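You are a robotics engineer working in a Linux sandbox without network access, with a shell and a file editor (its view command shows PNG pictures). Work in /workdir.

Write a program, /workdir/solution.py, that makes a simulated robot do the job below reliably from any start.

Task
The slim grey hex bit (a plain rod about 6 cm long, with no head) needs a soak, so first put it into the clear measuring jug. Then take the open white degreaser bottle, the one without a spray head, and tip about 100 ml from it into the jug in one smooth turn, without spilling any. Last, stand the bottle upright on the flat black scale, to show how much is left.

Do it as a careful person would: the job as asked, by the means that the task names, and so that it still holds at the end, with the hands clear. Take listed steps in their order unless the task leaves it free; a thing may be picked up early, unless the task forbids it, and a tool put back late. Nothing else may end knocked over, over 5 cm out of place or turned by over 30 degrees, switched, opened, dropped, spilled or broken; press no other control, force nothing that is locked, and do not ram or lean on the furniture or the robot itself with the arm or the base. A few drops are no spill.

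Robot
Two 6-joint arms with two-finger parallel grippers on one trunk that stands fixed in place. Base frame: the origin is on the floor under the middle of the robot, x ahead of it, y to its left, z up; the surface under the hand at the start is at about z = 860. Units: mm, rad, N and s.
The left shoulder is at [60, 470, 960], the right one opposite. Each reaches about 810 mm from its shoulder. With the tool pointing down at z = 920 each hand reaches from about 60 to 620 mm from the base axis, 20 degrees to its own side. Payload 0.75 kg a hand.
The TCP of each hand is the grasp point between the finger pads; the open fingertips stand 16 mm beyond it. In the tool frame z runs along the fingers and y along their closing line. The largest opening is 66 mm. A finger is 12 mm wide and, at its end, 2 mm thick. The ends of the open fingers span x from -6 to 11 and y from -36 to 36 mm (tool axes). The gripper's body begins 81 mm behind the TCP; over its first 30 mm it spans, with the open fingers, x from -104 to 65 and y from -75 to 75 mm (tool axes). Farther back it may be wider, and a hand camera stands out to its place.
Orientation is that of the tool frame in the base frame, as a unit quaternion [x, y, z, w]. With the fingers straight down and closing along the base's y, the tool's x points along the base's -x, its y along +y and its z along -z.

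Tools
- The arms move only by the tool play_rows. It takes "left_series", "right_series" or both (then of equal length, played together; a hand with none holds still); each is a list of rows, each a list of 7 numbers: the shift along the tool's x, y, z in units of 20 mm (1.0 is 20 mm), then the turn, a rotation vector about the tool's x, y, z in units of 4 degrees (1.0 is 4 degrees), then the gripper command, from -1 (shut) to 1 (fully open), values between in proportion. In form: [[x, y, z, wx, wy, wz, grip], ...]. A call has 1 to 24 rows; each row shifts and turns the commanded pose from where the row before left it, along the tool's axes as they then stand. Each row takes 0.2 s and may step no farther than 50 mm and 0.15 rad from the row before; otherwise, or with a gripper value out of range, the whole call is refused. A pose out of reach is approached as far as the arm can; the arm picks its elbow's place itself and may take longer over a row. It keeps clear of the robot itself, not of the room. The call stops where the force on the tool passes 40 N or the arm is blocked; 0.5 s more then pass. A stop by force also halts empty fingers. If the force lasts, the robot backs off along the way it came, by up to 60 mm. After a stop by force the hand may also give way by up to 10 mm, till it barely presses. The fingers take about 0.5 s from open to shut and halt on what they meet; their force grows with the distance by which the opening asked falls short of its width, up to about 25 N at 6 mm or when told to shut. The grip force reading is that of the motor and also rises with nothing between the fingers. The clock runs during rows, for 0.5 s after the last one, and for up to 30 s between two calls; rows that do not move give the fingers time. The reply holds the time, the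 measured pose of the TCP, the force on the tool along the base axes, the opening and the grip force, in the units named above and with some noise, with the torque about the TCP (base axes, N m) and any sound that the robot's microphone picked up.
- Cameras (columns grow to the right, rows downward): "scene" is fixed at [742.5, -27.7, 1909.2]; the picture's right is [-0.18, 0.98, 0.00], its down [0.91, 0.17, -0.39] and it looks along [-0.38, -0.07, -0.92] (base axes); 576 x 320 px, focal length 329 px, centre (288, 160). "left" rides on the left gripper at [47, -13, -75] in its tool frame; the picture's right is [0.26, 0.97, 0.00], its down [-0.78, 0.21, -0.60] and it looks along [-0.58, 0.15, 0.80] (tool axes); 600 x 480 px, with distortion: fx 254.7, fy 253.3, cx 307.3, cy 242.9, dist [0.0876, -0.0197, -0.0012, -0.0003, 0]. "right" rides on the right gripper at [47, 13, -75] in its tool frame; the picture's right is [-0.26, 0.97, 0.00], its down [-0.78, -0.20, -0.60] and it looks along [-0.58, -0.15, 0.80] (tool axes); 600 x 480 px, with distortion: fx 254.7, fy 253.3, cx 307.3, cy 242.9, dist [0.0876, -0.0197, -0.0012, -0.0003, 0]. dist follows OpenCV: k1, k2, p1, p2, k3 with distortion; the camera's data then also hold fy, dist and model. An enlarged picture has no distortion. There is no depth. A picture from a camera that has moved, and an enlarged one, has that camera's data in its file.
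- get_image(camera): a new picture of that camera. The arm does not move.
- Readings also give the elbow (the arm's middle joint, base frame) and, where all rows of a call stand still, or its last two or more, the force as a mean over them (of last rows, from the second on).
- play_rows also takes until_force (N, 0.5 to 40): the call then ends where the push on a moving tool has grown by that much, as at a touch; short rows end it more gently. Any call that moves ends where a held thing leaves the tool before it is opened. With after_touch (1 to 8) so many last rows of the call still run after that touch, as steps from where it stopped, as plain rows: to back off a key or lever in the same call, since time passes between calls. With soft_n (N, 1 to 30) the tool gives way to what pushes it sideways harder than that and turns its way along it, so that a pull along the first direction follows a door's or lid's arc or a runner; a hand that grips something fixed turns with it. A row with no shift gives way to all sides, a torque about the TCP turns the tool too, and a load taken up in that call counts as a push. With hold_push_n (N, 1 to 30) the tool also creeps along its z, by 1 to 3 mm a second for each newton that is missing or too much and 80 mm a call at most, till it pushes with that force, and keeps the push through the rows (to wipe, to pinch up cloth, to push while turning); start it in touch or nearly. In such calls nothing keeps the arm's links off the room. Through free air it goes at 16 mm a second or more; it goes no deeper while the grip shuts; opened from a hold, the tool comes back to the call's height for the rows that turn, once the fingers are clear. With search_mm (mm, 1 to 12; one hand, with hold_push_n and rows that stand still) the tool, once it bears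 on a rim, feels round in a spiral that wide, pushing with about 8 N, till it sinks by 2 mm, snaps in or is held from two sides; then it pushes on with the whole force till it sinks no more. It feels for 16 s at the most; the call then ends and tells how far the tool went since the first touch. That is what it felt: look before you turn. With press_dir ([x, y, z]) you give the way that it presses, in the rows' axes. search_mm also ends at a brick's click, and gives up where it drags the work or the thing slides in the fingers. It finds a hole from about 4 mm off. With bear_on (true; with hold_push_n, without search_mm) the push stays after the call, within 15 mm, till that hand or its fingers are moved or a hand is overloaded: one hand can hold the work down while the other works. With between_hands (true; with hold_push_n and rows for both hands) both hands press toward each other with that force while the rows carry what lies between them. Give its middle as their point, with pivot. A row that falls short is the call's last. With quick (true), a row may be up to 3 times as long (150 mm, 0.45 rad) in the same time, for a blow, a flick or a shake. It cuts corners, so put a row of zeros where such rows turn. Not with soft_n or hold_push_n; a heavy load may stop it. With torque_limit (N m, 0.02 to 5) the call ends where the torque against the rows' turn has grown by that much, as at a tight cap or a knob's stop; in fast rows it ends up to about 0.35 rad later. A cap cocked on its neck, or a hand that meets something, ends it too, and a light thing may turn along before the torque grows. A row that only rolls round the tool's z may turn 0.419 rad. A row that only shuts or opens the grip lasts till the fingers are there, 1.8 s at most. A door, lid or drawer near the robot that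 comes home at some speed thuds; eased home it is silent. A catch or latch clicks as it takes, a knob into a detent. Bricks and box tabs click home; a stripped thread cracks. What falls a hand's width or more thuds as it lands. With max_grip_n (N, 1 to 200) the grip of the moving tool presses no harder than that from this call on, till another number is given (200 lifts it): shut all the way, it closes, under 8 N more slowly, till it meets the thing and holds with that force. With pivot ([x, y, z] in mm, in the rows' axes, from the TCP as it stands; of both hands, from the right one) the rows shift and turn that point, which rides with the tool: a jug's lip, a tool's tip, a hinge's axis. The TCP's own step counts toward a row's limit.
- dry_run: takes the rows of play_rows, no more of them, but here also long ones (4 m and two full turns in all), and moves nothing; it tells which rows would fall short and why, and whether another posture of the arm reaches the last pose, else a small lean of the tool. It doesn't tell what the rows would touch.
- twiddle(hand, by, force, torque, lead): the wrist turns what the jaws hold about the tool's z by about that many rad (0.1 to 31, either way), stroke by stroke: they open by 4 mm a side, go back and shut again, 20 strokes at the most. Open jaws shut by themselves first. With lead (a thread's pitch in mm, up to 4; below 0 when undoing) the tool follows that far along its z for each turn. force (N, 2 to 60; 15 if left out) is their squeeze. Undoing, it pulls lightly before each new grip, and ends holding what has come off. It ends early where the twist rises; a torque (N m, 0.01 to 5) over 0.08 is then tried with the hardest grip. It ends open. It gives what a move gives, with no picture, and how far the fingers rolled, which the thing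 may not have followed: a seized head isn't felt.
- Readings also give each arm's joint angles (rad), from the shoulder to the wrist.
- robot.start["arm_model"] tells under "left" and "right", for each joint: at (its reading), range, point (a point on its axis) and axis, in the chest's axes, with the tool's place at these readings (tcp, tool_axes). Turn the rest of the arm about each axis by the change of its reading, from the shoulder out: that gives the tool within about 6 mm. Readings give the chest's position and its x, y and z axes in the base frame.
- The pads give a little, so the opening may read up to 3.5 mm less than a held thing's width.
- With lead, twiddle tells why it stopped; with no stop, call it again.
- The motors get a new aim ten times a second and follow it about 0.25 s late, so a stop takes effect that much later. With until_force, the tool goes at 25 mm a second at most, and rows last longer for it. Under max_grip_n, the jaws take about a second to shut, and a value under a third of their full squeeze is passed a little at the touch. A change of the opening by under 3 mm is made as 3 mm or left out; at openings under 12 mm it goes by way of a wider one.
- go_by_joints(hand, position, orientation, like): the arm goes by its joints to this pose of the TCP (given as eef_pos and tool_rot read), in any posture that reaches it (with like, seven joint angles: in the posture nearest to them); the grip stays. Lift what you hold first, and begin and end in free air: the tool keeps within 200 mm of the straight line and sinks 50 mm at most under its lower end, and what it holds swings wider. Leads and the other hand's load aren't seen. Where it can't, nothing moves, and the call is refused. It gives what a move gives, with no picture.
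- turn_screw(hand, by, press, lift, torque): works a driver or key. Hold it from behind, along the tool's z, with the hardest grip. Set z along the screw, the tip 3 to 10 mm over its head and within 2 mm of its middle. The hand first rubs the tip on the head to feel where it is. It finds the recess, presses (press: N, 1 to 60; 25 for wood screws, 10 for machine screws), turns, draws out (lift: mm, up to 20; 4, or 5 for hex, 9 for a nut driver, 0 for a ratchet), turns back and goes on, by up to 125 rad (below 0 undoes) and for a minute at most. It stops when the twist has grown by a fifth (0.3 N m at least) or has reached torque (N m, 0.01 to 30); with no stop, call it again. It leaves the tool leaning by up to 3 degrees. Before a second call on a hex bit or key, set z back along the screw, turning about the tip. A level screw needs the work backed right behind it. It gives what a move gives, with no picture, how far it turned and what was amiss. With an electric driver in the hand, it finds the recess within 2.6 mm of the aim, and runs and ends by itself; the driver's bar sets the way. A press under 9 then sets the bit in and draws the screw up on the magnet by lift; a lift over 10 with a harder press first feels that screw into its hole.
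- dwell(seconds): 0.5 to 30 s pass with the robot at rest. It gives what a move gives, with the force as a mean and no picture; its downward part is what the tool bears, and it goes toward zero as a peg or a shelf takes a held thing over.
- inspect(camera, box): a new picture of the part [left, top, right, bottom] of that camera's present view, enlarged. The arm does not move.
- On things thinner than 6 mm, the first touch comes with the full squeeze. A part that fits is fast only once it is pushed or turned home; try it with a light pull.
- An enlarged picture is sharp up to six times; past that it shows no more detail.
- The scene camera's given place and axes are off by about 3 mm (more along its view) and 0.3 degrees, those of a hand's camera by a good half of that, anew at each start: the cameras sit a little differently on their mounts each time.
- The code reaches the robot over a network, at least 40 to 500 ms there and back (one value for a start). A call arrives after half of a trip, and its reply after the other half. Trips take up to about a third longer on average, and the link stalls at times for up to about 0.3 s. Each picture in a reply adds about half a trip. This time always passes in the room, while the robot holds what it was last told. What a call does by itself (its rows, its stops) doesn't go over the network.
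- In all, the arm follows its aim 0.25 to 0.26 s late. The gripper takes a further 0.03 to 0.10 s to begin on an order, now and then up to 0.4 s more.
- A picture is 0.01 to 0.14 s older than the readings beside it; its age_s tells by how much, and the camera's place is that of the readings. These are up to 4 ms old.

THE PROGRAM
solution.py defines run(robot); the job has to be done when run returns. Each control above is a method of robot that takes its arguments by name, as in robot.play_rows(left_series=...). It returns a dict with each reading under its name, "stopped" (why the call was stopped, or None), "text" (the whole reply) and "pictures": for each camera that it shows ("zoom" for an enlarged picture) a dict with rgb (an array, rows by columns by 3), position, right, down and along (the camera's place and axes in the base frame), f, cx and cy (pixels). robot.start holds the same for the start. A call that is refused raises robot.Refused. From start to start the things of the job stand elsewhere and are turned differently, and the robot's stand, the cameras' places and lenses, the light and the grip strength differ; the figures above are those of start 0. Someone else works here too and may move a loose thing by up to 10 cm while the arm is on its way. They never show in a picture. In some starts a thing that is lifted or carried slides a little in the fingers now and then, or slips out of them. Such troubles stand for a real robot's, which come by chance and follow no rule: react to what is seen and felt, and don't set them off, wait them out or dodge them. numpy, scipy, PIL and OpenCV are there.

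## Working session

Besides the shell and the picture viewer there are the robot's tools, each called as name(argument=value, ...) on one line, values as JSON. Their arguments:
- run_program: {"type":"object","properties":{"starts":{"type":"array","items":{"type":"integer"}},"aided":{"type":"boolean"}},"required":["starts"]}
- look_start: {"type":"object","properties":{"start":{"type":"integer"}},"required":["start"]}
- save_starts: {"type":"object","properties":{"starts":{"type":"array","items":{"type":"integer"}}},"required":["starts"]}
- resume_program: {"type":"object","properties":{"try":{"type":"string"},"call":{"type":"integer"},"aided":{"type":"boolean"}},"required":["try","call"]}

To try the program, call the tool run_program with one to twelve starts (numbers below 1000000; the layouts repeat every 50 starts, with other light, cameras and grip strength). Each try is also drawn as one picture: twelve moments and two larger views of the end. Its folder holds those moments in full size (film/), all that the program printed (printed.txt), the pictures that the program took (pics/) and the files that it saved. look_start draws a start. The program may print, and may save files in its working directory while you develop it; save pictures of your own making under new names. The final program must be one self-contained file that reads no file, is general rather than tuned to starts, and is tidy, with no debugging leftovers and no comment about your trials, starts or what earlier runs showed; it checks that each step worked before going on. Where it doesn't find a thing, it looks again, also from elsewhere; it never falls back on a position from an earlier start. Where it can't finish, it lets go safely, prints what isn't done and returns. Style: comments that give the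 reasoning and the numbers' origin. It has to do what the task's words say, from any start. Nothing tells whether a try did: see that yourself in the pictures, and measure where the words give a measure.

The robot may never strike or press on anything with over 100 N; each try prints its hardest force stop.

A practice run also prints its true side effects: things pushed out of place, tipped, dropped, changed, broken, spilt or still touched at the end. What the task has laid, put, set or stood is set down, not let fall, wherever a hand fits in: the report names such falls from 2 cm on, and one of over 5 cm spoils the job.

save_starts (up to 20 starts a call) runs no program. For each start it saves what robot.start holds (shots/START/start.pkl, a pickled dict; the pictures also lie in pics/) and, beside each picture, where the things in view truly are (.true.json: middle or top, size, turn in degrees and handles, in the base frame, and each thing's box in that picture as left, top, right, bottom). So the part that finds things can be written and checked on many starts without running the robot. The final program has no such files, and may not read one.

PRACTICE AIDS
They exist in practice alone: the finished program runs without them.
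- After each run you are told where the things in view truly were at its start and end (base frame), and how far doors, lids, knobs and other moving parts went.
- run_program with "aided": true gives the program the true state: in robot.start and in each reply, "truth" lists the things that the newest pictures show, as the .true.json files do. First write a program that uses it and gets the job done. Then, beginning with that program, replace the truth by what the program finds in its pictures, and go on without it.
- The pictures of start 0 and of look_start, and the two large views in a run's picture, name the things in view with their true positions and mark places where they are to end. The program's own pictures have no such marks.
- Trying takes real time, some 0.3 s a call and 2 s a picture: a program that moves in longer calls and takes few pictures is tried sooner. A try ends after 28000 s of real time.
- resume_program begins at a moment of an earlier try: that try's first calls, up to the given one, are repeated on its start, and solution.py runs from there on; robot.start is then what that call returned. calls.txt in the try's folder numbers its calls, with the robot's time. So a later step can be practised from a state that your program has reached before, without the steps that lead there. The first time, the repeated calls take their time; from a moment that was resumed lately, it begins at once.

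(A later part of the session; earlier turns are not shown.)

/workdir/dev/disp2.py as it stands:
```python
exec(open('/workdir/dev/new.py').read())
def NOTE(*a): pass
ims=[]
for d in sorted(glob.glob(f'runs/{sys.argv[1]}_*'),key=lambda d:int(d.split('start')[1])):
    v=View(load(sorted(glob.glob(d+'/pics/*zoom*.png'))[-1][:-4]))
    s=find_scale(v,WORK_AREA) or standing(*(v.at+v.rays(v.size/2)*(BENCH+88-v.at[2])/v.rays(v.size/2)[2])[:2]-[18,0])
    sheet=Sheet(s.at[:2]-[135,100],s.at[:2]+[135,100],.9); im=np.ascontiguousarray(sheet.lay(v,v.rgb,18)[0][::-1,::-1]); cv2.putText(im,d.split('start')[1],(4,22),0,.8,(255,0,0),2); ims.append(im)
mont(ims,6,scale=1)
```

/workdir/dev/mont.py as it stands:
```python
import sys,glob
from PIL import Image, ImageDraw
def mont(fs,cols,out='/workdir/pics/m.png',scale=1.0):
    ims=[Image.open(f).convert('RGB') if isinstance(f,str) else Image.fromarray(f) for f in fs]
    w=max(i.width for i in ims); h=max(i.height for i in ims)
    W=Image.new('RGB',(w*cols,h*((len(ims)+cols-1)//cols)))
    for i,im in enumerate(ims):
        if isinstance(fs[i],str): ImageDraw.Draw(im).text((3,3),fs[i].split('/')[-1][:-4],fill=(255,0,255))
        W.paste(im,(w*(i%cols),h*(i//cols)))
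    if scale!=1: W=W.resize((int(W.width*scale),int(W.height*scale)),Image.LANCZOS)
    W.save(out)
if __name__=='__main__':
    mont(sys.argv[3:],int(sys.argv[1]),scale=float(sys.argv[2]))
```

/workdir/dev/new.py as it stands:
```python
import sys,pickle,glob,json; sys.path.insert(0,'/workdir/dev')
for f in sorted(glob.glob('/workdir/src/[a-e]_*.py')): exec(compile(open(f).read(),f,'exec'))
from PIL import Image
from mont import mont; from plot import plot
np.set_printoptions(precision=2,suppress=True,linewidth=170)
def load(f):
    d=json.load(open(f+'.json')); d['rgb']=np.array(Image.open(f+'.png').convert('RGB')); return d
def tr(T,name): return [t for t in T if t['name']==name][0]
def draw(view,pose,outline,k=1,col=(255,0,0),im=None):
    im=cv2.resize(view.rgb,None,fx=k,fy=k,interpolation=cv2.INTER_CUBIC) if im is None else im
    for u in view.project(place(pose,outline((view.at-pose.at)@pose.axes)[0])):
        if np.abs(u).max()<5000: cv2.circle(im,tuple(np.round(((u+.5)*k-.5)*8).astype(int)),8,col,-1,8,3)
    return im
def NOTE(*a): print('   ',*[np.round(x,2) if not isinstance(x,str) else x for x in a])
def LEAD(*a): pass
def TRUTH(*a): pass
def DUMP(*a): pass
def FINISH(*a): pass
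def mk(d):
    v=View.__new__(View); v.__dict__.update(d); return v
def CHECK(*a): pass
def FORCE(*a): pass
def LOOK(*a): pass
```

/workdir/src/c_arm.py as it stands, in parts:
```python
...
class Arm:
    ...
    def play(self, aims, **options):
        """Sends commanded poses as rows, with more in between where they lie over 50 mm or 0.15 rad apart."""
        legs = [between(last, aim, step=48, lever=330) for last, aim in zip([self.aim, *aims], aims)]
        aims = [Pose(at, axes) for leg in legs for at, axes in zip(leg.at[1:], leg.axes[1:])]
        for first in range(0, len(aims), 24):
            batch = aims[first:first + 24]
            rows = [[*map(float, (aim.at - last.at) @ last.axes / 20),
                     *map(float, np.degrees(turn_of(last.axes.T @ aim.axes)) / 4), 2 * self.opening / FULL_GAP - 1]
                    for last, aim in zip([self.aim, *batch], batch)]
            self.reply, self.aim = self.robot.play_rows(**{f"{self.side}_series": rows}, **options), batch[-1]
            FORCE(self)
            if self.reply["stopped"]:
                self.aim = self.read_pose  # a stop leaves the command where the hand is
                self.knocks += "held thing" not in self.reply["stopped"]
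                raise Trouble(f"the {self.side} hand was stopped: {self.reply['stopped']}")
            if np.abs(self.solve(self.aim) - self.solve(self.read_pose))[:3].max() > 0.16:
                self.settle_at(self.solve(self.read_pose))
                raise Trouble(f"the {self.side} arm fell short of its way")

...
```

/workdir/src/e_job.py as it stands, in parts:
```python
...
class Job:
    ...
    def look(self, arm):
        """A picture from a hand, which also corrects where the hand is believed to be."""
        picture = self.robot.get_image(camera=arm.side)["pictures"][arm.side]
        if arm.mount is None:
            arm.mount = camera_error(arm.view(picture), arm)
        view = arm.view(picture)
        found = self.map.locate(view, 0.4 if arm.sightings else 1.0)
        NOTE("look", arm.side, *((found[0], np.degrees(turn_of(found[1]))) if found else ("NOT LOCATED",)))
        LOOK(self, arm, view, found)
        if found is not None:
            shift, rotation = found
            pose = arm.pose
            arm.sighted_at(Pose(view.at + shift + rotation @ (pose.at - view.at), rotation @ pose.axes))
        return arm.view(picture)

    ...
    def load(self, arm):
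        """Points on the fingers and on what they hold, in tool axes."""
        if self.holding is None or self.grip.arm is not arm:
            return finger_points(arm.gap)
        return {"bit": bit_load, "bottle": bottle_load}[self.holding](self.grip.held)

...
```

run_program(starts=[30,31,32,33,34,35,36,37,38,39])

```text
start 30: the program ran to its end; ended at 225 s after 133 calls; force stops 0; side effects: none; picture: runs/033_start30/film.png
truly, at the start (base frame, mm): long hex bit middle [306.0, -50.0, 865.0], turned -90.0 degrees; jug top [355.0, 103.0, 864.0], turned -153.0 degrees; degreaser bottle middle [369.0, -141.0, 954.0], turned 118.0 degrees; measuring jug middle [342.0, 96.0, 932.0], turned -153.0 degrees; kitchen scale pan top [588.0, 50.0, 878.0], turned -90.0 degrees; stem bolt middle [549.0, 433.0, 905.0], turned to 0.0 degrees (shut -720.0, open 760.0); paint brush middle [505.0, -560.0, 868.0], turned -86.0 degrees; handlebar stem middle [536.0, 494.0, 880.0], turned -78.0 degrees; brake lever middle [488.0, 323.0, 868.0], turned -165.0 degrees; grease tin middle [535.0, -360.0, 871.0], turned -90.0 degrees; brake lever arm middle [474.0, 257.0, 867.0], turned to -0.0 degrees (shut 0.0, open 32.0); spare crank arm middle [621.0, 464.0, 870.0], turned -96.0 degrees; sponge middle [300.0, 800.0, 876.0]; crank bolt middle [629.0, 545.0, 880.0], turned to 0.0 degrees (shut -720.0, open 760.0); spare seat post middle [588.0, -654.0, 874.0], turned -90.0 degrees; sanding block middle [550.0, -240.0, 875.0], turned 0.0 degrees
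truly, at the end (base frame, mm): long hex bit middle [345.0, 114.0, 869.0], turned -141.0 degrees; jug top [355.0, 103.0, 864.0], turned -153.0 degrees; degreaser bottle middle [575.0, 34.0, 972.0], turned 116.0 degrees; measuring jug middle [342.0, 96.0, 932.0], turned -153.0 degrees; kitchen scale pan top [588.0, 50.0, 878.0], turned -90.0 degrees; brake lever screw middle [473.0, 319.0, 881.0], turned to 0.0 degrees (shut -720.0, open 760.0); handlebar stem middle [536.0, 494.0, 880.0], turned -78.0 degrees; brake lever middle [488.0, 323.0, 868.0], turned -165.0 degrees; paint brush middle [505.0, -560.0, 868.0], turned -86.0 degrees; grease tin middle [535.0, -360.0, 871.0], turned -90.0 degrees; brake lever arm middle [474.0, 257.0, 867.0], turned to -0.0 degrees (shut 0.0, open 32.0); spare crank arm middle [621.0, 464.0, 870.0], turned -96.0 degrees; rag drawer middle [391.0, -510.0, 734.0], slid to 0.0 (shut 0.0, open 340.0); greasy sprocket middle [540.0, 700.0, 863.0], turned -90.0 degrees; sanding block middle [550.0, -240.0, 875.0], turned 0.0 degrees; spare seat post middle [588.0, -654.0, 874.0], turned -90.0 degrees
truly, parts that move: stem bolt turns from -720 (shut) to 760 (open) degrees: 0 at the start, 0 to 0 on the way, 0 at the end; brake lever arm turns from 0 (shut) to 32 (open) degrees: -0 at the start, -0 to -0 on the way, -0 at the end; crank bolt turns from -720 (shut) to 760 (open) degrees: 0 at the start, 0 to 0 on the way, 0 at the end; brake lever screw turns from -720 (shut) to 760 (open) degrees: 0 at the start, 0 to 0 on the way, 0 at the end; kitchen scale tare button slides from 0 (shut) to 2 (open) mm: -0 at the start, -0 to -0 on the way, -0 at the end; rack clamp bolt turns from -720 (shut) to 760 (open) degrees: 0 at the start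, 0 to 0 on the way, 0 at the end; front lamp button slides from 0 (shut) to 2 (open) mm: -0 at the start, -0 to -0 on the way, -0 at the end; rear lamp button slides from 0 (shut) to 2 (open) mm: -0 at the start, -0 to -0 on the way, -0 at the end
Done, with about 92 ml in the jug.

start 31: the program ran to its end; ended at 193 s after 130 calls; force stops 0; side effects: none; picture: runs/033_start31/film.png
truly, at the start (base frame, mm): long hex bit middle [306.0, -150.0, 865.0], turned -90.0 degrees; jug top [331.0, 31.0, 864.0], turned -50.0 degrees; degreaser bottle middle [380.0, -235.0, 954.0], turned 156.0 degrees; measuring jug middle [340.0, 20.0, 932.0], turned -50.0 degrees; kitchen scale pan top [588.0, -50.0, 878.0], turned -90.0 degrees; sponge middle [300.0, 700.0, 876.0]; grease tin middle [535.0, -460.0, 871.0], turned -90.0 degrees; handlebar stem middle [536.0, 394.0, 880.0], turned -78.0 degrees; sanding block middle [550.0, -340.0, 875.0], turned 0.0 degrees; paint brush middle [505.0, -660.0, 868.0], turned -86.0 degrees; greasy sprocket middle [540.0, 600.0, 863.0], turned -90.0 degrees; brake lever screw middle [473.0, 219.0, 881.0], turned to 0.0 degrees (shut -720.0, open 760.0); brake lever middle [488.0, 223.0, 868.0], turned -165.0 degrees; crank bolt middle [629.0, 445.0, 880.0], turned to 0.0 degrees (shut -720.0, open 760.0); cleaning brush middle [545.0, -240.0, 877.0], turned -5.0 degrees; spare crank arm middle [621.0, 364.0, 870.0], turned -96.0 degrees
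truly, at the end (base frame, mm): long hex bit middle [332.0, 34.0, 869.0], turned -30.0 degrees; jug top [331.0, 31.0, 864.0], turned -50.0 degrees; degreaser bottle middle [588.0, -54.0, 972.0], turned 157.0 degrees; measuring jug middle [340.0, 20.0, 932.0], turned -50.0 degrees; kitchen scale pan top [588.0, -50.0, 878.0], turned -90.0 degrees; sponge middle [300.0, 700.0, 876.0]; grease tin middle [535.0, -460.0, 871.0], turned -90.0 degrees; handlebar stem middle [536.0, 394.0, 880.0], turned -78.0 degrees; sanding block middle [550.0, -340.0, 875.0], turned 0.0 degrees; greasy sprocket middle [540.0, 600.0, 863.0], turned -90.0 degrees; paint brush middle [505.0, -660.0, 868.0], turned -86.0 degrees; brake lever middle [488.0, 223.0, 868.0], turned -165.0 degrees; cleaning brush middle [545.0, -240.0, 877.0], turned -5.0 degrees; spare crank arm middle [621.0, 364.0, 870.0], turned -96.0 degrees
truly, parts that move: brake lever screw turns from -720 (shut) to 760 (open) degrees: 0 at the start, 0 to 0 on the way, 0 at the end; crank bolt turns from -720 (shut) to 760 (open) degrees: 0 at the start, 0 to 0 on the way, 0 at the end; stem bolt turns from -720 (shut) to 760 (open) degrees: 0 at the start, 0 to 0 on the way, 0 at the end; brake lever arm turns from 0 (shut) to 32 (open) degrees: -0 at the start, -0 to -0 on the way, -0 at the end; rack clamp bolt turns from -720 (shut) to 760 (open) degrees: 0 at the start, 0 to 0 on the way, 0 at the end; front lamp button slides from 0 (shut) to 2 (open) mm: -0 at the start, -0 to -0 on the way, -0 at the end; kitchen scale tare button slides from 0 (shut) to 2 (open) mm: -0 at the start, -0 to -0 on the way, -0 at the end; rear lamp button slides from 0 (shut) to 2 (open) mm: -0 at the start, -0 to -0 on the way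, -0 at the end
Done, with about 96 ml in the jug.

start 32: the program ran to its end; ended at 263 s after 138 calls; force stops 0; side effects: none; picture: runs/033_start32/film.png
truly, at the start (base frame, mm): long hex bit middle [306.0, -50.0, 865.0], turned -90.0 degrees; jug top [301.0, 168.0, 864.0], turned 8.0 degrees; degreaser bottle middle [436.0, -209.0, 954.0], turned -102.0 degrees; measuring jug middle [315.0, 170.0, 932.0], turned 8.0 degrees; kitchen scale pan top [588.0, 50.0, 878.0], turned -90.0 degrees; stem bolt middle [549.0, 433.0, 905.0], turned to 0.0 degrees (shut -720.0, open 760.0); paint brush middle [505.0, -560.0, 868.0], turned -86.0 degrees; handlebar stem middle [536.0, 494.0, 880.0], turned -78.0 degrees; brake lever middle [488.0, 323.0, 868.0], turned -165.0 degrees; grease tin middle [535.0, -360.0, 871.0], turned -90.0 degrees; brake lever arm middle [474.0, 257.0, 867.0], turned to -0.0 degrees (shut 0.0, open 32.0); sponge middle [300.0, 800.0, 876.0]; spare crank arm middle [621.0, 464.0, 870.0], turned -96.0 degrees; crank bolt middle [629.0, 545.0, 880.0], turned to 0.0 degrees (shut -720.0, open 760.0); spare seat post middle [588.0, -654.0, 874.0], turned -90.0 degrees; sanding block middle [550.0, -240.0, 875.0], turned 0.0 degrees
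truly, at the end (base frame, mm): long hex bit middle [294.0, 172.0, 869.0], turned -142.0 degrees; jug top [301.0, 168.0, 864.0], turned 8.0 degrees; degreaser bottle middle [576.0, 30.0, 972.0], turned -82.0 degrees; measuring jug middle [315.0, 170.0, 932.0], turned 8.0 degrees; kitchen scale pan top [588.0, 50.0, 878.0], turned -90.0 degrees; brake lever screw middle [473.0, 319.0, 881.0], turned to 0.0 degrees (shut -720.0, open 760.0); handlebar stem middle [536.0, 494.0, 880.0], turned -78.0 degrees; paint brush middle [505.0, -560.0, 868.0], turned -86.0 degrees; brake lever middle [488.0, 323.0, 868.0], turned -165.0 degrees; grease tin middle [535.0, -360.0, 871.0], turned -90.0 degrees; brake lever arm middle [474.0, 257.0, 867.0], turned to -0.0 degrees (shut 0.0, open 32.0); spare crank arm middle [621.0, 464.0, 870.0], turned -96.0 degrees; sponge middle [300.0, 800.0, 876.0]; spare seat post middle [588.0, -654.0, 874.0], turned -90.0 degrees; sanding block middle [550.0, -240.0, 875.0], turned 0.0 degrees; greasy sprocket middle [540.0, 700.0, 863.0], turned -90.0 degrees
truly, parts that move: stem bolt turns from -720 (shut) to 760 (open) degrees: 0 at the start, 0 to 0 on the way, 0 at the end; brake lever arm turns from 0 (shut) to 32 (open) degrees: -0 at the start, -0 to -0 on the way, -0 at the end; crank bolt turns from -720 (shut) to 760 (open) degrees: 0 at the start, 0 to 0 on the way, 0 at the end; brake lever screw turns from -720 (shut) to 760 (open) degrees: 0 at the start, 0 to 0 on the way, 0 at the end; rack clamp bolt turns from -720 (shut) to 760 (open) degrees: 0 at the start, 0 to 0 on the way, 0 at the end; kitchen scale tare button slides from 0 (shut) to 2 (open) mm: -0 at the start, -0 to -0 on the way, -0 at the end; rear lamp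 button slides from 0 (shut) to 2 (open) mm: -0 at the start, -0 to -0 on the way, -0 at the end; front lamp button slides from 0 (shut) to 2 (open) mm: -0 at the start, -0 to -0 on the way, -0 at the end
Done, with about 110 ml in the jug.

start 33: the program ran to its end; ended at 202 s after 136 calls; force stops 0; side effects: none; picture: runs/033_start33/film.png
truly, at the start (base frame, mm): long hex bit middle [306.0, -50.0, 865.0], turned -90.0 degrees; jug top [318.0, 126.0, 864.0], turned 168.0 degrees; degreaser bottle middle [357.0, -195.0, 954.0], turned -63.0 degrees; measuring jug middle [304.0, 129.0, 932.0], turned 168.0 degrees; kitchen scale pan top [588.0, 50.0, 878.0], turned -90.0 degrees; stem bolt middle [549.0, 433.0, 905.0], turned to 0.0 degrees (shut -720.0, open 760.0); paint brush middle [505.0, -560.0, 868.0], turned -86.0 degrees; handlebar stem middle [536.0, 494.0, 880.0], turned -78.0 degrees; brake lever middle [488.0, 323.0, 868.0], turned -165.0 degrees; grease tin middle [535.0, -360.0, 871.0], turned -90.0 degrees; brake lever arm middle [474.0, 257.0, 867.0], turned to -0.0 degrees (shut 0.0, open 32.0); spare crank arm middle [621.0, 464.0, 870.0], turned -96.0 degrees; crank bolt middle [629.0, 545.0, 880.0], turned to 0.0 degrees (shut -720.0, open 760.0); sponge middle [300.0, 800.0, 876.0]; spare seat post middle [588.0, -654.0, 874.0], turned -90.0 degrees; sanding block middle [550.0, -240.0, 875.0], turned 0.0 degrees
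truly, at the end (base frame, mm): long hex bit middle [309.0, 139.0, 869.0], turned -143.0 degrees; jug top [318.0, 126.0, 864.0], turned 168.0 degrees; degreaser bottle middle [575.0, 32.0, 972.0], turned -49.0 degrees; measuring jug middle [304.0, 129.0, 932.0], turned 168.0 degrees; kitchen scale pan top [588.0, 50.0, 878.0], turned -90.0 degrees; handlebar stem middle [536.0, 494.0, 880.0], turned -78.0 degrees; brake lever middle [488.0, 323.0, 868.0], turned -165.0 degrees; paint brush middle [505.0, -560.0, 868.0], turned -86.0 degrees; brake lever arm middle [474.0, 257.0, 867.0], turned to -0.0 degrees (shut 0.0, open 32.0); grease tin middle [535.0, -360.0, 871.0], turned -90.0 degrees; spare crank arm middle [621.0, 464.0, 870.0], turned -96.0 degrees; rag drawer middle [391.0, -510.0, 734.0], slid to 0.0 (shut 0.0, open 340.0)
truly, parts that move: stem bolt turns from -720 (shut) to 760 (open) degrees: 0 at the start, 0 to 0 on the way, 0 at the end; brake lever arm turns from 0 (shut) to 32 (open) degrees: -0 at the start, -0 to -0 on the way, -0 at the end; crank bolt turns from -720 (shut) to 760 (open) degrees: 0 at the start, 0 to 0 on the way, 0 at the end; brake lever screw turns from -720 (shut) to 760 (open) degrees: 0 at the start, 0 to 0 on the way, 0 at the end; kitchen scale tare button slides from 0 (shut) to 2 (open) mm: -0 at the start, -0 to -0 on the way, -0 at the end; rack clamp bolt turns from -720 (shut) to 760 (open) degrees: 0 at the start, 0 to 0 on the way, 0 at the end; front lamp button slides from 0 (shut) to 2 (open) mm: -0 at the start, -0 to -0 on the way, -0 at the end; rear lamp button slides from 0 (shut) to 2 (open) mm: -0 at the start, -0 to -0 on the way, -0 at the end
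Done, with about 86 ml in the jug.

start 34: the program ran to its end; ended at 340 s after 175 calls; force stops 0; side effects: none; picture: runs/033_start34/film.png
truly, at the start (base frame, mm): long hex bit middle [356.0, 0.0, 865.0], turned -90.0 degrees; jug top [405.0, 117.0, 864.0], turned 166.0 degrees; degreaser bottle middle [378.0, -68.0, 954.0], turned 123.0 degrees; measuring jug middle [391.0, 121.0, 932.0], turned 166.0 degrees; kitchen scale pan top [638.0, 100.0, 878.0], turned -90.0 degrees; brake lever screw middle [523.0, 369.0, 881.0], turned to 0.0 degrees (shut -720.0, open 760.0); brake lever middle [538.0, 373.0, 868.0], turned -165.0 degrees; paint brush middle [555.0, -510.0, 868.0], turned -86.0 degrees; stem bolt middle [599.0, 483.0, 905.0], turned to 0.0 degrees (shut -720.0, open 760.0); brake lever arm middle [524.0, 307.0, 867.0], turned to -0.0 degrees (shut 0.0, open 32.0); handlebar stem middle [586.0, 544.0, 880.0], turned -78.0 degrees; grease tin middle [585.0, -310.0, 871.0], turned -90.0 degrees; rag drawer middle [441.0, -460.0, 734.0], slid to 0.0 (shut 0.0, open 340.0)
truly, at the end (base frame, mm): jug top [405.0, 117.0, 864.0], turned 166.0 degrees; degreaser bottle middle [638.0, 107.0, 972.0], turned 150.0 degrees; measuring jug middle [391.0, 121.0, 932.0], turned 166.0 degrees; brake lever screw middle [523.0, 369.0, 881.0], turned to 0.0 degrees (shut -720.0, open 760.0); brake lever middle [538.0, 373.0, 868.0], turned -165.0 degrees; paint brush middle [555.0, -510.0, 868.0], turned -86.0 degrees; stem bolt middle [599.0, 483.0, 905.0], turned to 0.0 degrees (shut -720.0, open 760.0); brake lever arm middle [524.0, 307.0, 867.0], turned to -0.0 degrees (shut 0.0, open 32.0); handlebar stem middle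 [586.0, 544.0, 880.0], turned -78.0 degrees; grease tin middle [585.0, -310.0, 871.0], turned -90.0 degrees
truly, parts that move: brake lever screw turns from -720 (shut) to 760 (open) degrees: 0 at the start, 0 to 0 on the way, 0 at the end; stem bolt turns from -720 (shut) to 760 (open) degrees: 0 at the start, 0 to 0 on the way, 0 at the end; brake lever arm turns from 0 (shut) to 32 (open) degrees: -0 at the start, -0 to -0 on the way, -0 at the end; rag drawer slides from 0 (shut) to 340 (open) mm: 0 at the start, 0 to 0 on the way, 0 at the end; kitchen scale tare button slides from 0 (shut) to 2 (open) mm: -0 at the start, -0 to -0 on the way, -0 at the end; rack clamp bolt turns from -720 (shut) to 760 (open) degrees: 0 at the start, 0 to 0 on the way, 0 at the end; rear lamp button slides from 0 (shut) to 2 (open) mm: -0 at the start, -0 to -0 on the way, -0 at the end; crank bolt turns from -720 (shut) to 760 (open) degrees: 0 at the start, 0 to 0 on the way, 0 at the end
Done, with about 112 ml in the jug.

start 35: the program ran to its end; ended at 230 s after 120 calls; force stops 0; side effects: none; picture: runs/033_start35/film.png
truly, at the start (base frame, mm): long hex bit middle [306.0, -50.0, 865.0], turned -90.0 degrees; jug top [305.0, 115.0, 864.0], turned 90.0 degrees; degreaser bottle middle [379.0, -146.0, 954.0], turned -124.0 degrees; measuring jug middle [305.0, 130.0, 932.0], turned 90.0 degrees; kitchen scale pan top [588.0, 50.0, 878.0], turned -90.0 degrees; stem bolt middle [549.0, 433.0, 905.0], turned to 0.0 degrees (shut -720.0, open 760.0); paint brush middle [505.0, -560.0, 868.0], turned -86.0 degrees; handlebar stem middle [536.0, 494.0, 880.0], turned -78.0 degrees; brake lever middle [488.0, 323.0, 868.0], turned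 -165.0 degrees; grease tin middle [535.0, -360.0, 871.0], turned -90.0 degrees; brake lever arm middle [474.0, 257.0, 867.0], turned to -0.0 degrees (shut 0.0, open 32.0); spare crank arm middle [621.0, 464.0, 870.0], turned -96.0 degrees; sponge middle [300.0, 800.0, 876.0]; crank bolt middle [629.0, 545.0, 880.0], turned to 0.0 degrees (shut -720.0, open 760.0); spare seat post middle [588.0, -654.0, 874.0], turned -90.0 degrees; sanding block middle [550.0, -240.0, 875.0], turned 0.0 degrees
truly, at the end (base frame, mm): long hex bit middle [298.0, 122.0, 869.0], turned -142.0 degrees; jug top [305.0, 115.0, 864.0], turned 90.0 degrees; degreaser bottle middle [574.0, 32.0, 972.0], turned -115.0 degrees; measuring jug middle [305.0, 130.0, 932.0], turned 90.0 degrees; handlebar stem middle [536.0, 494.0, 880.0], turned -78.0 degrees; brake lever middle [488.0, 323.0, 868.0], turned -165.0 degrees; paint brush middle [505.0, -560.0, 868.0], turned -86.0 degrees; grease tin middle [535.0, -360.0, 871.0], turned -90.0 degrees; brake lever arm middle [474.0, 257.0, 867.0], turned to -0.0 degrees (shut 0.0, open 32.0); spare crank arm middle [621.0, 464.0, 870.0], turned -96.0 degrees; rag drawer middle [391.0, -510.0, 734.0], slid to 0.0 (shut 0.0, open 340.0)
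truly, parts that move: stem bolt turns from -720 (shut) to 760 (open) degrees: 0 at the start, 0 to 0 on the way, 0 at the end; brake lever arm turns from 0 (shut) to 32 (open) degrees: -0 at the start, -0 to -0 on the way, -0 at the end; crank bolt turns from -720 (shut) to 760 (open) degrees: 0 at the start, 0 to 0 on the way, 0 at the end; brake lever screw turns from -720 (shut) to 760 (open) degrees: 0 at the start, 0 to 0 on the way, 0 at the end; kitchen scale tare button slides from 0 (shut) to 2 (open) mm: -0 at the start, -0 to -0 on the way, -0 at the end; rack clamp bolt turns from -720 (shut) to 760 (open) degrees: 0 at the start, 0 to 0 on the way, 0 at the end; front lamp button slides from 0 (shut) to 2 (open) mm: -0 at the start, -0 to -0 on the way, -0 at the end; rear lamp button slides from 0 (shut) to 2 (open) mm: -0 at the start, -0 to -0 on the way, -0 at the end
Done, with about 77 ml in the jug.

start 36: the program ran to its end; ended at 217 s after 131 calls; force stops 0; side effects: none; picture: runs/033_start36/film.png
truly, at the start (base frame, mm): long hex bit middle [306.0, -50.0, 865.0], turned -90.0 degrees; jug top [364.0, 151.0, 864.0], turned 178.0 degrees; degreaser bottle middle [344.0, -152.0, 954.0], turned 98.0 degrees; measuring jug middle [349.0, 152.0, 932.0], turned 178.0 degrees; kitchen scale pan top [588.0, 50.0, 878.0], turned -90.0 degrees; stem bolt middle [549.0, 433.0, 905.0], turned to 0.0 degrees (shut -720.0, open 760.0); paint brush middle [505.0, -560.0, 868.0], turned -86.0 degrees; handlebar stem middle [536.0, 494.0, 880.0], turned -78.0 degrees; brake lever middle [488.0, 323.0, 868.0], turned -165.0 degrees; grease tin middle [535.0, -360.0, 871.0], turned -90.0 degrees; brake lever arm middle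 [474.0, 257.0, 867.0], turned to -0.0 degrees (shut 0.0, open 32.0); spare crank arm middle [621.0, 464.0, 870.0], turned -96.0 degrees; sponge middle [300.0, 800.0, 876.0]; crank bolt middle [629.0, 545.0, 880.0], turned to 0.0 degrees (shut -720.0, open 760.0); spare seat post middle [588.0, -654.0, 874.0], turned -90.0 degrees; sanding block middle [550.0, -240.0, 875.0], turned 0.0 degrees
truly, at the end (base frame, mm): long hex bit middle [351.0, 161.0, 869.0], turned -136.0 degrees; jug top [364.0, 151.0, 864.0], turned 178.0 degrees; degreaser bottle middle [574.0, 37.0, 972.0], turned 102.0 degrees; measuring jug middle [349.0, 152.0, 932.0], turned 178.0 degrees; kitchen scale pan top [588.0, 50.0, 878.0], turned -90.0 degrees; brake lever screw middle [473.0, 319.0, 881.0], turned to 0.0 degrees (shut -720.0, open 760.0); handlebar stem middle [536.0, 494.0, 880.0], turned -78.0 degrees; brake lever middle [488.0, 323.0, 868.0], turned -165.0 degrees; paint brush middle [505.0, -560.0, 868.0], turned -86.0 degrees; brake lever arm middle [474.0, 257.0, 867.0], turned to -0.0 degrees (shut 0.0, open 32.0); grease tin middle [535.0, -360.0, 871.0], turned -90.0 degrees; spare crank arm middle [621.0, 464.0, 870.0], turned -96.0 degrees; spares drawer middle [391.0, 570.0, 734.0], slid to 0.0 (shut 0.0, open 340.0); spare seat post middle [588.0, -654.0, 874.0], turned -90.0 degrees; bike bottle cap middle [700.0, -650.0, 1065.0], turned -82.0 degrees
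truly, parts that move: stem bolt turns from -720 (shut) to 760 (open) degrees: 0 at the start, 0 to 0 on the way, 0 at the end; brake lever arm turns from 0 (shut) to 32 (open) degrees: -0 at the start, -0 to -0 on the way, -0 at the end; crank bolt turns from -720 (shut) to 760 (open) degrees: 0 at the start, 0 to 0 on the way, 0 at the end; brake lever screw turns from -720 (shut) to 760 (open) degrees: 0 at the start, 0 to 0 on the way, 0 at the end; kitchen scale tare button slides from 0 (shut) to 2 (open) mm: -0 at the start, -0 to -0 on the way, -0 at the end; rack clamp bolt turns from -720 (shut) to 760 (open) degrees: 0 at the start, 0 to 0 on the way, 0 at the end; rear lamp button slides from 0 (shut) to 2 (open) mm: -0 at the start, -0 to -0 on the way, -0 at the end; front lamp button slides from 0 (shut) to 2 (open) mm: -0 at the start, -0 to -0 on the way, -0 at the end
Done, with about 115 ml in the jug.

start 37: the program ran to its end; ended at 314 s after 235 calls; force stops 0; side effects: none; picture: runs/033_start37/film.png
truly, at the start (base frame, mm): long hex bit middle [356.0, 0.0, 865.0], turned -90.0 degrees; jug top [334.0, 129.0, 864.0], turned 23.0 degrees; degreaser bottle middle [386.0, -117.0, 954.0], turned -148.0 degrees; measuring jug middle [347.0, 135.0, 932.0], turned 23.0 degrees; kitchen scale pan top [638.0, 100.0, 878.0], turned -90.0 degrees; paint brush middle [555.0, -510.0, 868.0], turned -86.0 degrees; brake lever arm middle [524.0, 307.0, 867.0], turned to -0.0 degrees (shut 0.0, open 32.0); grease tin middle [585.0, -310.0, 871.0], turned -90.0 degrees; brake lever screw middle [523.0, 369.0, 881.0], turned to 0.0 degrees (shut -720.0, open 760.0); rag drawer middle [441.0, -460.0, 734.0], slid to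 0.0 (shut 0.0, open 340.0)
truly, at the end (base frame, mm): jug top [334.0, 129.0, 864.0], turned 23.0 degrees; degreaser bottle middle [634.0, 107.0, 972.0], turned -129.0 degrees; measuring jug middle [347.0, 135.0, 932.0], turned 23.0 degrees; brake lever screw middle [523.0, 369.0, 881.0], turned to 0.0 degrees (shut -720.0, open 760.0); paint brush middle [555.0, -510.0, 868.0], turned -86.0 degrees; brake lever middle [538.0, 373.0, 868.0], turned -165.0 degrees; handlebar stem middle [586.0, 544.0, 880.0], turned -78.0 degrees; brake lever arm middle [524.0, 307.0, 867.0], turned to -0.0 degrees (shut 0.0, open 32.0); grease tin middle [585.0, -310.0, 871.0], turned -90.0 degrees
truly, parts that move: brake lever arm turns from 0 (shut) to 32 (open) degrees: -0 at the start, -0 to -0 on the way, -0 at the end; brake lever screw turns from -720 (shut) to 760 (open) degrees: 0 at the start, 0 to 0 on the way, 0 at the end; rag drawer slides from 0 (shut) to 340 (open) mm: 0 at the start, 0 to 0 on the way, 0 at the end; stem bolt turns from -720 (shut) to 760 (open) degrees: 0 at the start, 0 to 0 on the way, 0 at the end; kitchen scale tare button slides from 0 (shut) to 2 (open) mm: -0 at the start, -0 to -0 on the way, -0 at the end; rack clamp bolt turns from -720 (shut) to 760 (open) degrees: 0 at the start, 0 to 0 on the way, 0 at the end; rear lamp button slides from 0 (shut) to 2 (open) mm: -0 at the start, -0 to -0 on the way, -0 at the end; front lamp button slides from 0 (shut) to 2 (open) mm: -0 at the start, -0 to -0 on the way, -0 at the end
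Attempt 1: the bottle has slid in the fingers
Done, with about 96 ml in the jug.

start 38: the program ran to its end; ended at 305 s after 189 calls; force stops 0; side effects: none; picture: runs/033_start38/film.png
truly, at the start (base frame, mm): long hex bit middle [356.0, -100.0, 865.0], turned -90.0 degrees; jug top [397.0, 124.0, 864.0], turned 162.0 degrees; degreaser bottle middle [493.0, -198.0, 954.0], turned -81.0 degrees; measuring jug middle [383.0, 129.0, 932.0], turned 162.0 degrees; kitchen scale pan top [638.0, 0.0, 878.0], turned -90.0 degrees; sponge middle [350.0, 750.0, 876.0]; handlebar stem middle [586.0, 444.0, 880.0], turned -78.0 degrees; stem bolt middle [599.0, 383.0, 905.0], turned to 0.0 degrees (shut -720.0, open 760.0); paint brush middle [555.0, -610.0, 868.0], turned -86.0 degrees; grease tin middle [585.0, -410.0, 871.0], turned -90.0 degrees; brake lever middle [538.0, 273.0, 868.0], turned -165.0 degrees; spares drawer middle [441.0, 520.0, 734.0], slid to 0.0 (shut 0.0, open 340.0)
truly, at the end (base frame, mm): long hex bit middle [392.0, 138.0, 869.0], turned 44.0 degrees; jug top [397.0, 124.0, 864.0], turned 162.0 degrees; degreaser bottle middle [625.0, -15.0, 972.0], turned -63.0 degrees; measuring jug middle [383.0, 129.0, 932.0], turned 162.0 degrees; kitchen scale pan top [638.0, 0.0, 878.0], turned -90.0 degrees; handlebar stem middle [586.0, 444.0, 880.0], turned -78.0 degrees; sponge middle [350.0, 750.0, 876.0]; brake lever screw middle [523.0, 269.0, 881.0], turned to 0.0 degrees (shut -720.0, open 760.0); paint brush middle [555.0, -610.0, 868.0], turned -86.0 degrees; grease tin middle [585.0, -410.0, 871.0], turned -90.0 degrees; brake lever middle [538.0, 273.0, 868.0], turned -165.0 degrees
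truly, parts that move: stem bolt turns from -720 (shut) to 760 (open) degrees: 0 at the start, 0 to 0 on the way, 0 at the end; spares drawer slides from 0 (shut) to 340 (open) mm: 0 at the start, 0 to 0 on the way, 0 at the end; brake lever screw turns from -720 (shut) to 760 (open) degrees: 0 at the start, 0 to 0 on the way, 0 at the end; brake lever arm turns from 0 (shut) to 32 (open) degrees: -0 at the start, -0 to -0 on the way, -0 at the end; kitchen scale tare button slides from 0 (shut) to 2 (open) mm: -0 at the start, -0 to -0 on the way, -0 at the end; rack clamp bolt turns from -720 (shut) to 760 (open) degrees: 0 at the start, 0 to 0 on the way, 0 at the end; front lamp button slides from 0 (shut) to 2 (open) mm: -0 at the start, -0 to -0 on the way, -0 at the end; rear lamp button slides from 0 (shut) to 2 (open) mm: -0 at the start, -0 to -0 on the way, -0 at the end
Attempt 1: the bottle has slid in the fingers
Done, with about 103 ml in the jug.

start 39: the program ran to its end; ended at 197 s after 136 calls; force stops 0; side effects: none; picture: runs/033_start39/film.png
truly, at the start (base frame, mm): long hex bit middle [306.0, -50.0, 865.0], turned -90.0 degrees; jug top [274.0, 133.0, 864.0], turned -114.0 degrees; degreaser bottle middle [318.0, -171.0, 954.0], turned 79.0 degrees; measuring jug middle [268.0, 120.0, 932.0], turned -114.0 degrees; kitchen scale pan top [588.0, 50.0, 878.0], turned -90.0 degrees; stem bolt middle [549.0, 433.0, 905.0], turned to 0.0 degrees (shut -720.0, open 760.0); paint brush middle [505.0, -560.0, 868.0], turned -86.0 degrees; handlebar stem middle [536.0, 494.0, 880.0], turned -78.0 degrees; brake lever middle [488.0, 323.0, 868.0], turned -165.0 degrees; grease tin middle [535.0, -360.0, 871.0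], turned -90.0 degrees; brake lever arm middle [474.0, 257.0, 867.0], turned to -0.0 degrees (shut 0.0, open 32.0); sponge middle [300.0, 800.0, 876.0]; spare crank arm middle [621.0, 464.0, 870.0], turned -96.0 degrees; crank bolt middle [629.0, 545.0, 880.0], turned to 0.0 degrees (shut -720.0, open 760.0); spare seat post middle [588.0, -654.0, 874.0], turned -90.0 degrees; sanding block middle [550.0, -240.0, 875.0], turned 0.0 degrees
truly, at the end (base frame, mm): long hex bit middle [277.0, 149.0, 869.0], turned 8.0 degrees; jug top [274.0, 133.0, 864.0], turned -114.0 degrees; degreaser bottle middle [578.0, 32.0, 972.0], turned 74.0 degrees; measuring jug middle [268.0, 120.0, 932.0], turned -114.0 degrees; kitchen scale pan top [588.0, 50.0, 878.0], turned -90.0 degrees; handlebar stem middle [536.0, 494.0, 880.0], turned -78.0 degrees; paint brush middle [505.0, -560.0, 868.0], turned -86.0 degrees; brake lever middle [488.0, 323.0, 868.0], turned -165.0 degrees; grease tin middle [535.0, -360.0, 871.0], turned -90.0 degrees; brake lever arm middle [474.0, 257.0, 867.0], turned to -0.0 degrees (shut 0.0, open 32.0); spare crank arm middle [621.0, 464.0, 870.0], turned -96.0 degrees; sanding block middle [550.0, -240.0, 875.0], turned 0.0 degrees; spare seat post middle [588.0, -654.0, 874.0], turned -90.0 degrees
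truly, parts that move: stem bolt turns from -720 (shut) to 760 (open) degrees: 0 at the start, 0 to 0 on the way, 0 at the end; brake lever arm turns from 0 (shut) to 32 (open) degrees: -0 at the start, -0 to -0 on the way, -0 at the end; crank bolt turns from -720 (shut) to 760 (open) degrees: 0 at the start, 0 to 0 on the way, 0 at the end; brake lever screw turns from -720 (shut) to 760 (open) degrees: 0 at the start, 0 to 0 on the way, 0 at the end; kitchen scale tare button slides from 0 (shut) to 2 (open) mm: -0 at the start, -0 to -0 on the way, -0 at the end; rack clamp bolt turns from -720 (shut) to 760 (open) degrees: 0 at the start, 0 to 0 on the way, 0 at the end; rear lamp button slides from 0 (shut) to 2 (open) mm: -0 at the start, -0 to -0 on the way, -0 at the end; front lamp button slides from 0 (shut) to 2 (open) mm: -0 at the start, -0 to -0 on the way, -0 at the end
Done, with about 91 ml in the jug.
```

```bash
cd /workdir && python3 dev/disp2.py 033
```

```text
(no output)
```

View /workdir/pics/m.png

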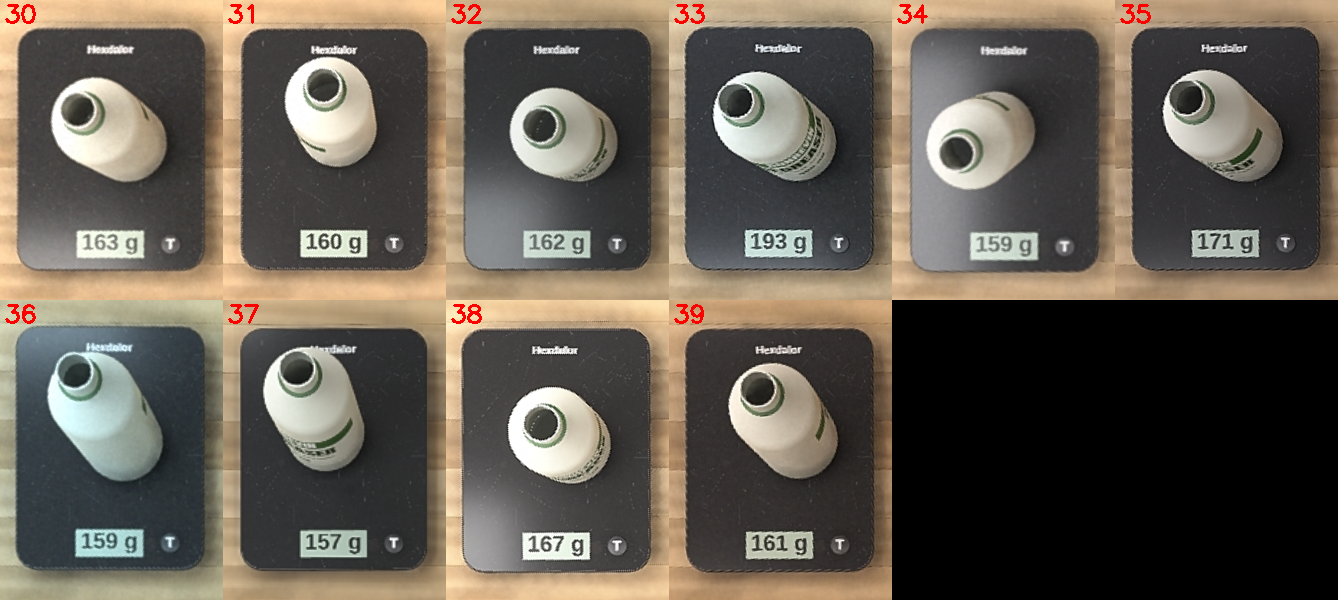

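```bash
cd /workdir && awk '{printf "%s %s %s | ",$1,$2,$4} END{print ""}' runs/033_start33/calls.txt | sed 's/play_rows/P/g; s/inspect/i/g; s/get_image/G/g' | cut -c 900-; ls runs/033_start33/pics/*.png | xargs -n1 basename | tr '\n' ' '
```

```text
 i | 76 125.1 P | 77 125.9 P | 78 126.7 P | 79 127.8 P | 80 128.6 P | 81 128.7 G | 82 129.3 i | 83 130.2 P | 84 131.0 P | 85 131.9 P | 86 132.7 P | 87 133.6 P | 88 135.2 P | 89 136.8 P | 90 138.3 P | 91 138.4 G | 92 138.9 i | 93 141.5 P | 94 141.6 i | 95 146.1 P | 96 146.2 G | 97 146.6 i | 98 149.8 P | 99 149.9 i | 100 152.8 P | 101 153.7 P | 102 153.8 G | 103 155.4 dwell | 104 155.5 i | 105 155.7 i | 106 155.9 i | 107 156.1 i | 108 156.3 i | 109 156.5 i | 110 157.7 dwell | 111 157.8 G | 112 158.2 i | 113 159.3 P | 114 160.3 P | 115 161.1 P | 116 161.2 i | 117 166.6 P | 118 166.8 i | 119 172.1 P | 120 172.2 i | 121 177.1 P | 122 178.4 P | 123 178.5 i | 124 182.4 P | 125 182.5 G | 126 182.8 i | 127 183.0 i | 128 185.0 P | 129 187.6 P | 130 188.4 P | 131 190.0 P | 132 191.7 P | 133 194.2 P | 134 199.7 P | 135 201.7 P | 136 201.8 i | 
000_left.png 000_right.png 000_scene.png 001_scene.png 002_zoom.png 003_zoom.png 004_zoom.png 005_zoom.png 006_zoom.png 007_zoom.png 010_left.png 014_left.png 020_right.png 024_right.png 030_zoom.png 031_zoom.png 033_left.png 034_zoom.png 035_zoom.png 053_zoom.png 054_zoom.png 056_left.png 057_zoom.png 069_zoom.png 072_right.png 073_zoom.png 074_zoom.png 075_zoom.png 079_right.png 080_zoom.png 084_right.png 085_zoom.png 092_right.png 093_zoom.png 099_right.png 100_zoom.png 111_right.png 112_zoom.png 114_zoom.png 117_right.png 118_zoom.png 120_zoom.png 123_left.png 126_zoom.png 127_zoom.png 128_zoom.png 129_zoom.png 130_zoom.png 131_zoom.png 133_right.png 134_zoom.png 138_zoom.png 141_zoom.png 143_zoom.png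 147_zoom.png 149_right.png 150_zoom.png 151_zoom.png 162_zoom.png 
```

```bash
cd /workdir && P=runs/033_start33/pics; python3 dev/mont.py 4 0.66 $P/073_zoom.png $P/074_zoom.png $P/075_zoom.png $P/123_left.png $P/131_zoom.png $P/141_zoom.png $P/143_zoom.png $P/150_zoom.png; sed -n 113,123p runs/033_start33/calls.txt
```

```text
113 159.3 s play_rows
114 160.3 s play_rows
115 161.1 s play_rows
116 161.2 s inspect
117 166.6 s play_rows
118 166.8 s inspect
119 172.1 s play_rows
120 172.2 s inspect
121 177.1 s play_rows
122 178.4 s play_rows
123 178.5 s inspect
```

View /workdir/pics/m.png

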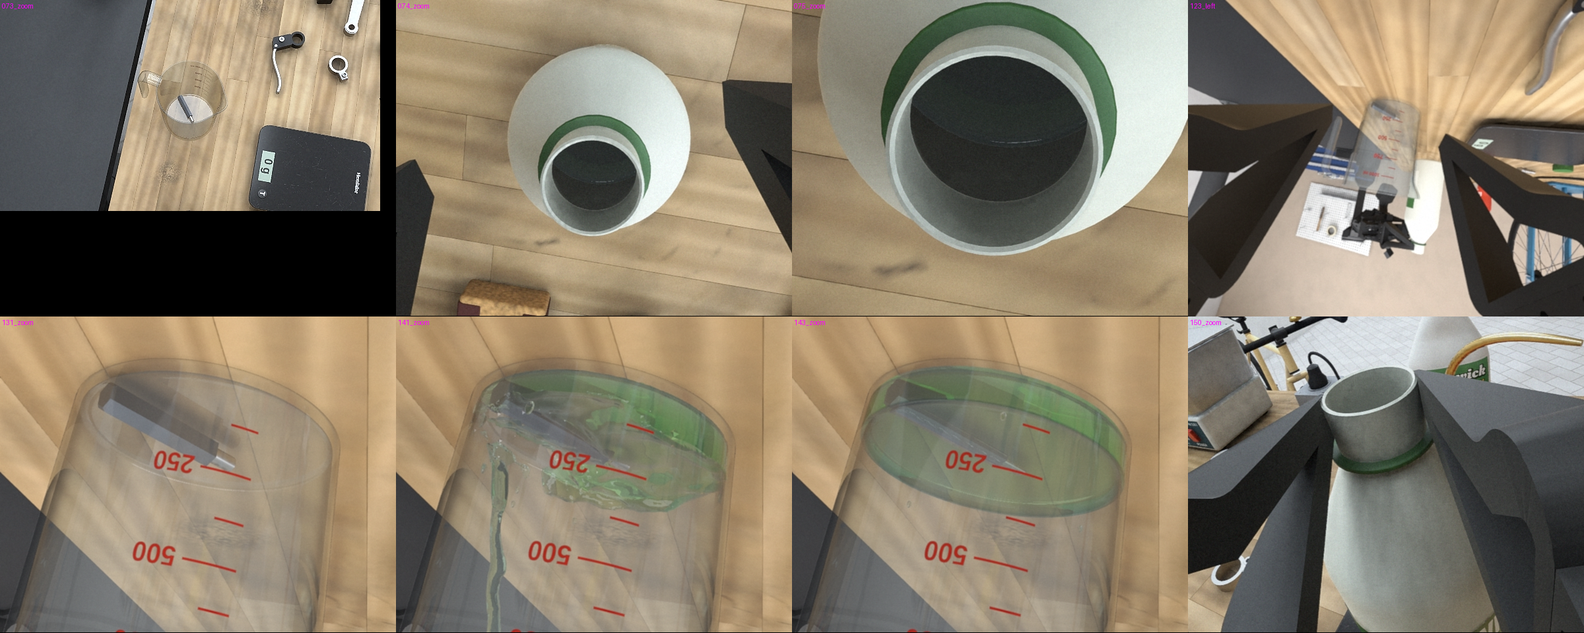

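```bash
cd /workdir && cat dev/p1.py; echo ------; cat dev/p4.py; python3 - <<'EOF'
import pickle,numpy as np
np.set_printoptions(precision=1,suppress=True,linewidth=200)
for f in ('pours.pkl','pours2.pkl'):
    P=pickle.load(open('/workdir/dev/'+f,'rb')); print(f,len(P),list(P)[:40])
EOF
```

```text
# collects pours of the new format into dev/pours2.pkl
import re,pickle,numpy as np,sys,os
TRUE={'028_start2':172,'028_start150':164,'028_start164':170,'028_start252':160,'028_start267':161,'028_start103':159,'028_start160':175,'028_start218':159}
if os.path.exists('/workdir/dev/true.txt'):
    for l in open('/workdir/dev/true.txt'):
        a,b=l.split(); TRUE[a]=float(b)
out={}
for d,g in TRUE.items():
    C=[l.split() for l in open(f'/workdir/runs/{d}/calls.txt')]; C=[(float(c[1]),c[3]) for c in C]
    log=open(f'/workdir/runs/{d}/log.txt').read(); vols=[float(x) for x in re.findall(r'^volume (\S+)',log,re.M)]
    lag=float(re.findall(r'^estimate .* (\S+)$',log,re.M)[0])
    tl=[(float(a),float(b)) for a,b in re.findall(r'^tilt (\S+) (\S+)',log,re.M)]
    ks=[i for i in range(len(C)-7) if C[i][1]=='dwell' and C[i+7][1]=='dwell']; k=ks[-1]+7
    i=next(i for i in range(k+1,len(C)) if C[i][1]=='play_rows' and C[i][0]-C[i-1][0]>5.05)
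    t0=C[i][0]; ts=[]; nud=[]; j=i+1
    while len(ts)<len(vols):
        (ts if C[j][1]=='inspect' else nud).append(C[j][0]-t0); j+=1
    back=C[j][0]-t0-5.1
    out[d]=dict(ts=np.array(ts),vols=np.array(vols),nud=nud,back=back,V=264-g,tl=tl,lag=lag,rows=23)
    print(d,'lag',lag,'tipdur',round(C[i][0]-C[i-1][0],1),np.round(ts,1),np.round(vols),np.round(nud,1),'back',round(back,1),264-g,[t[1] for t in tl[:-1]])
P=pickle.load(open('/workdir/dev/pours.pkl','rb'))
for p in P.values(): p['rows']=24
P.update(out); pickle.dump(P,open('/workdir/dev/pours2.pkl','wb'))
------
exec(open('/workdir/dev/new.py').read())
def NOTE(*a): pass
HEAD=head_table(); head_table=lambda: HEAD
class W:
    def __init__(s,rng,fill):
        s.rng=rng; s.fill=fill; s.V=0; s.tilt=0; s.d=np.radians(rng.normal(-.26,.6)); s.sag=np.radians(rng.normal(.95,.4)); s.rt=rng.uniform(.05,.5); s.off=rng.normal(0,3.2); s.n=-2; s.W=.245*np.exp(rng.normal(0,.1)); s.t=0; s.minflow=99
    def go(s,tilts,T):
        n=int(T/.05)+1
        for x in np.interp(np.linspace(0,1,n),np.linspace(0,1,len(tilts)),tilts):
            s.flow=s.W*max(HEAD((x+s.d,s.fill-s.V)),0)**2; s.V+=s.flow*T/n
        s.tilt=tilts[-1]; s.t+=T
    def trip(s): return s.rt*(1+s.rng.exponential(.2))+(s.rng.random()<.05)*.3*s.rng.random()
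def one(seed,fill):
    w=W(np.random.default_rng(seed),fill); j=Job.__new__(Job); j.fill=fill+w.rng.normal(0,3); j.poured=0
    def turn_bottle(pour,tilts):
        w.n+=1; tilts=np.array(tilts)
        if w.n==-1: tilts=tilts-w.sag*tilts/tilts[-1]
        elif tilts[-1]>1: w.d-=np.radians(w.rng.normal(.3,.3))
        else: w.last=w.flow; w.hold=w.t-w.t0
        w.go([w.tilt],w.trip()/2+.25); w.go(np.r_[w.tilt,tilts],.2*len(tilts)); 
        if w.n==-1: w.t0=w.t
        w.go([w.tilt],.25+w.trip()/2); return w.tilt
    def gauge():
        w.go([w.tilt],w.trip()/2); V=w.V-w.flow*.07; r=V+np.interp(V,[30,45,55,65,75,85,95],[13.5,12.5,10.2,7.2,5.2,2.3,.3])+w.off+w.rng.normal(0,2.3 if V>55 else 6); w.go([w.tilt],w.trip()); return r
    j.turn_bottle=turn_bottle; j.held_pose=lambda: Pose(np.zeros(3),about(0,w.tilt)); time.sleep=lambda s: w.go([w.tilt],s)
    j.tip(None,gauge,w.rt*1.5*1.22+.01)
    return w.V,w.n,w.rt,w.last,w.hold
for sag,fill in[(float(a),float(b)) for a,b in(x.split(',') for x in sys.argv[1:])]:
    SAG=np.radians(sag); R=np.array([one(s,fill) for s in range(120)]); f=R[:,2]<.25
    print(sag,fill,'V',R[:,0].mean().round(1),R[:,0].std().round(1),R[:,0].min().round(),R[:,0].max().round(),'fast',R[f,0].mean().round(1),R[f,0].std().round(1),'slow',R[~f,0].mean().round(1),R[~f,0].std().round(1),'nudged',(R[:,1]>0).mean().round(2),'last flow',np.percentile(R[:,3],[2,50,98]).round(),'hold',np.percentile(R[:,4],[2,50,98]).round(1))
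pours.pkl 14 ['021_start4', '021_start53', '021_start19', '021_start0', '021_start9', '021_start6', '022_start123451', '022_start310010', '022_start424212', '022_start555505', '022_start70002', '022_start811', '022_start9008', '022_start999913']
pours2.pkl 22 ['021_start4', '021_start53', '021_start19', '021_start0', '021_start9', '021_start6', '022_start123451', '022_start310010', '022_start424212', '022_start555505', '022_start70002', '022_start811', '022_start9008', '022_start999913', '028_start2', '028_start150', '028_start164', '028_start252', '028_start267', '028_start103', '028_start160', '028_start218']
```

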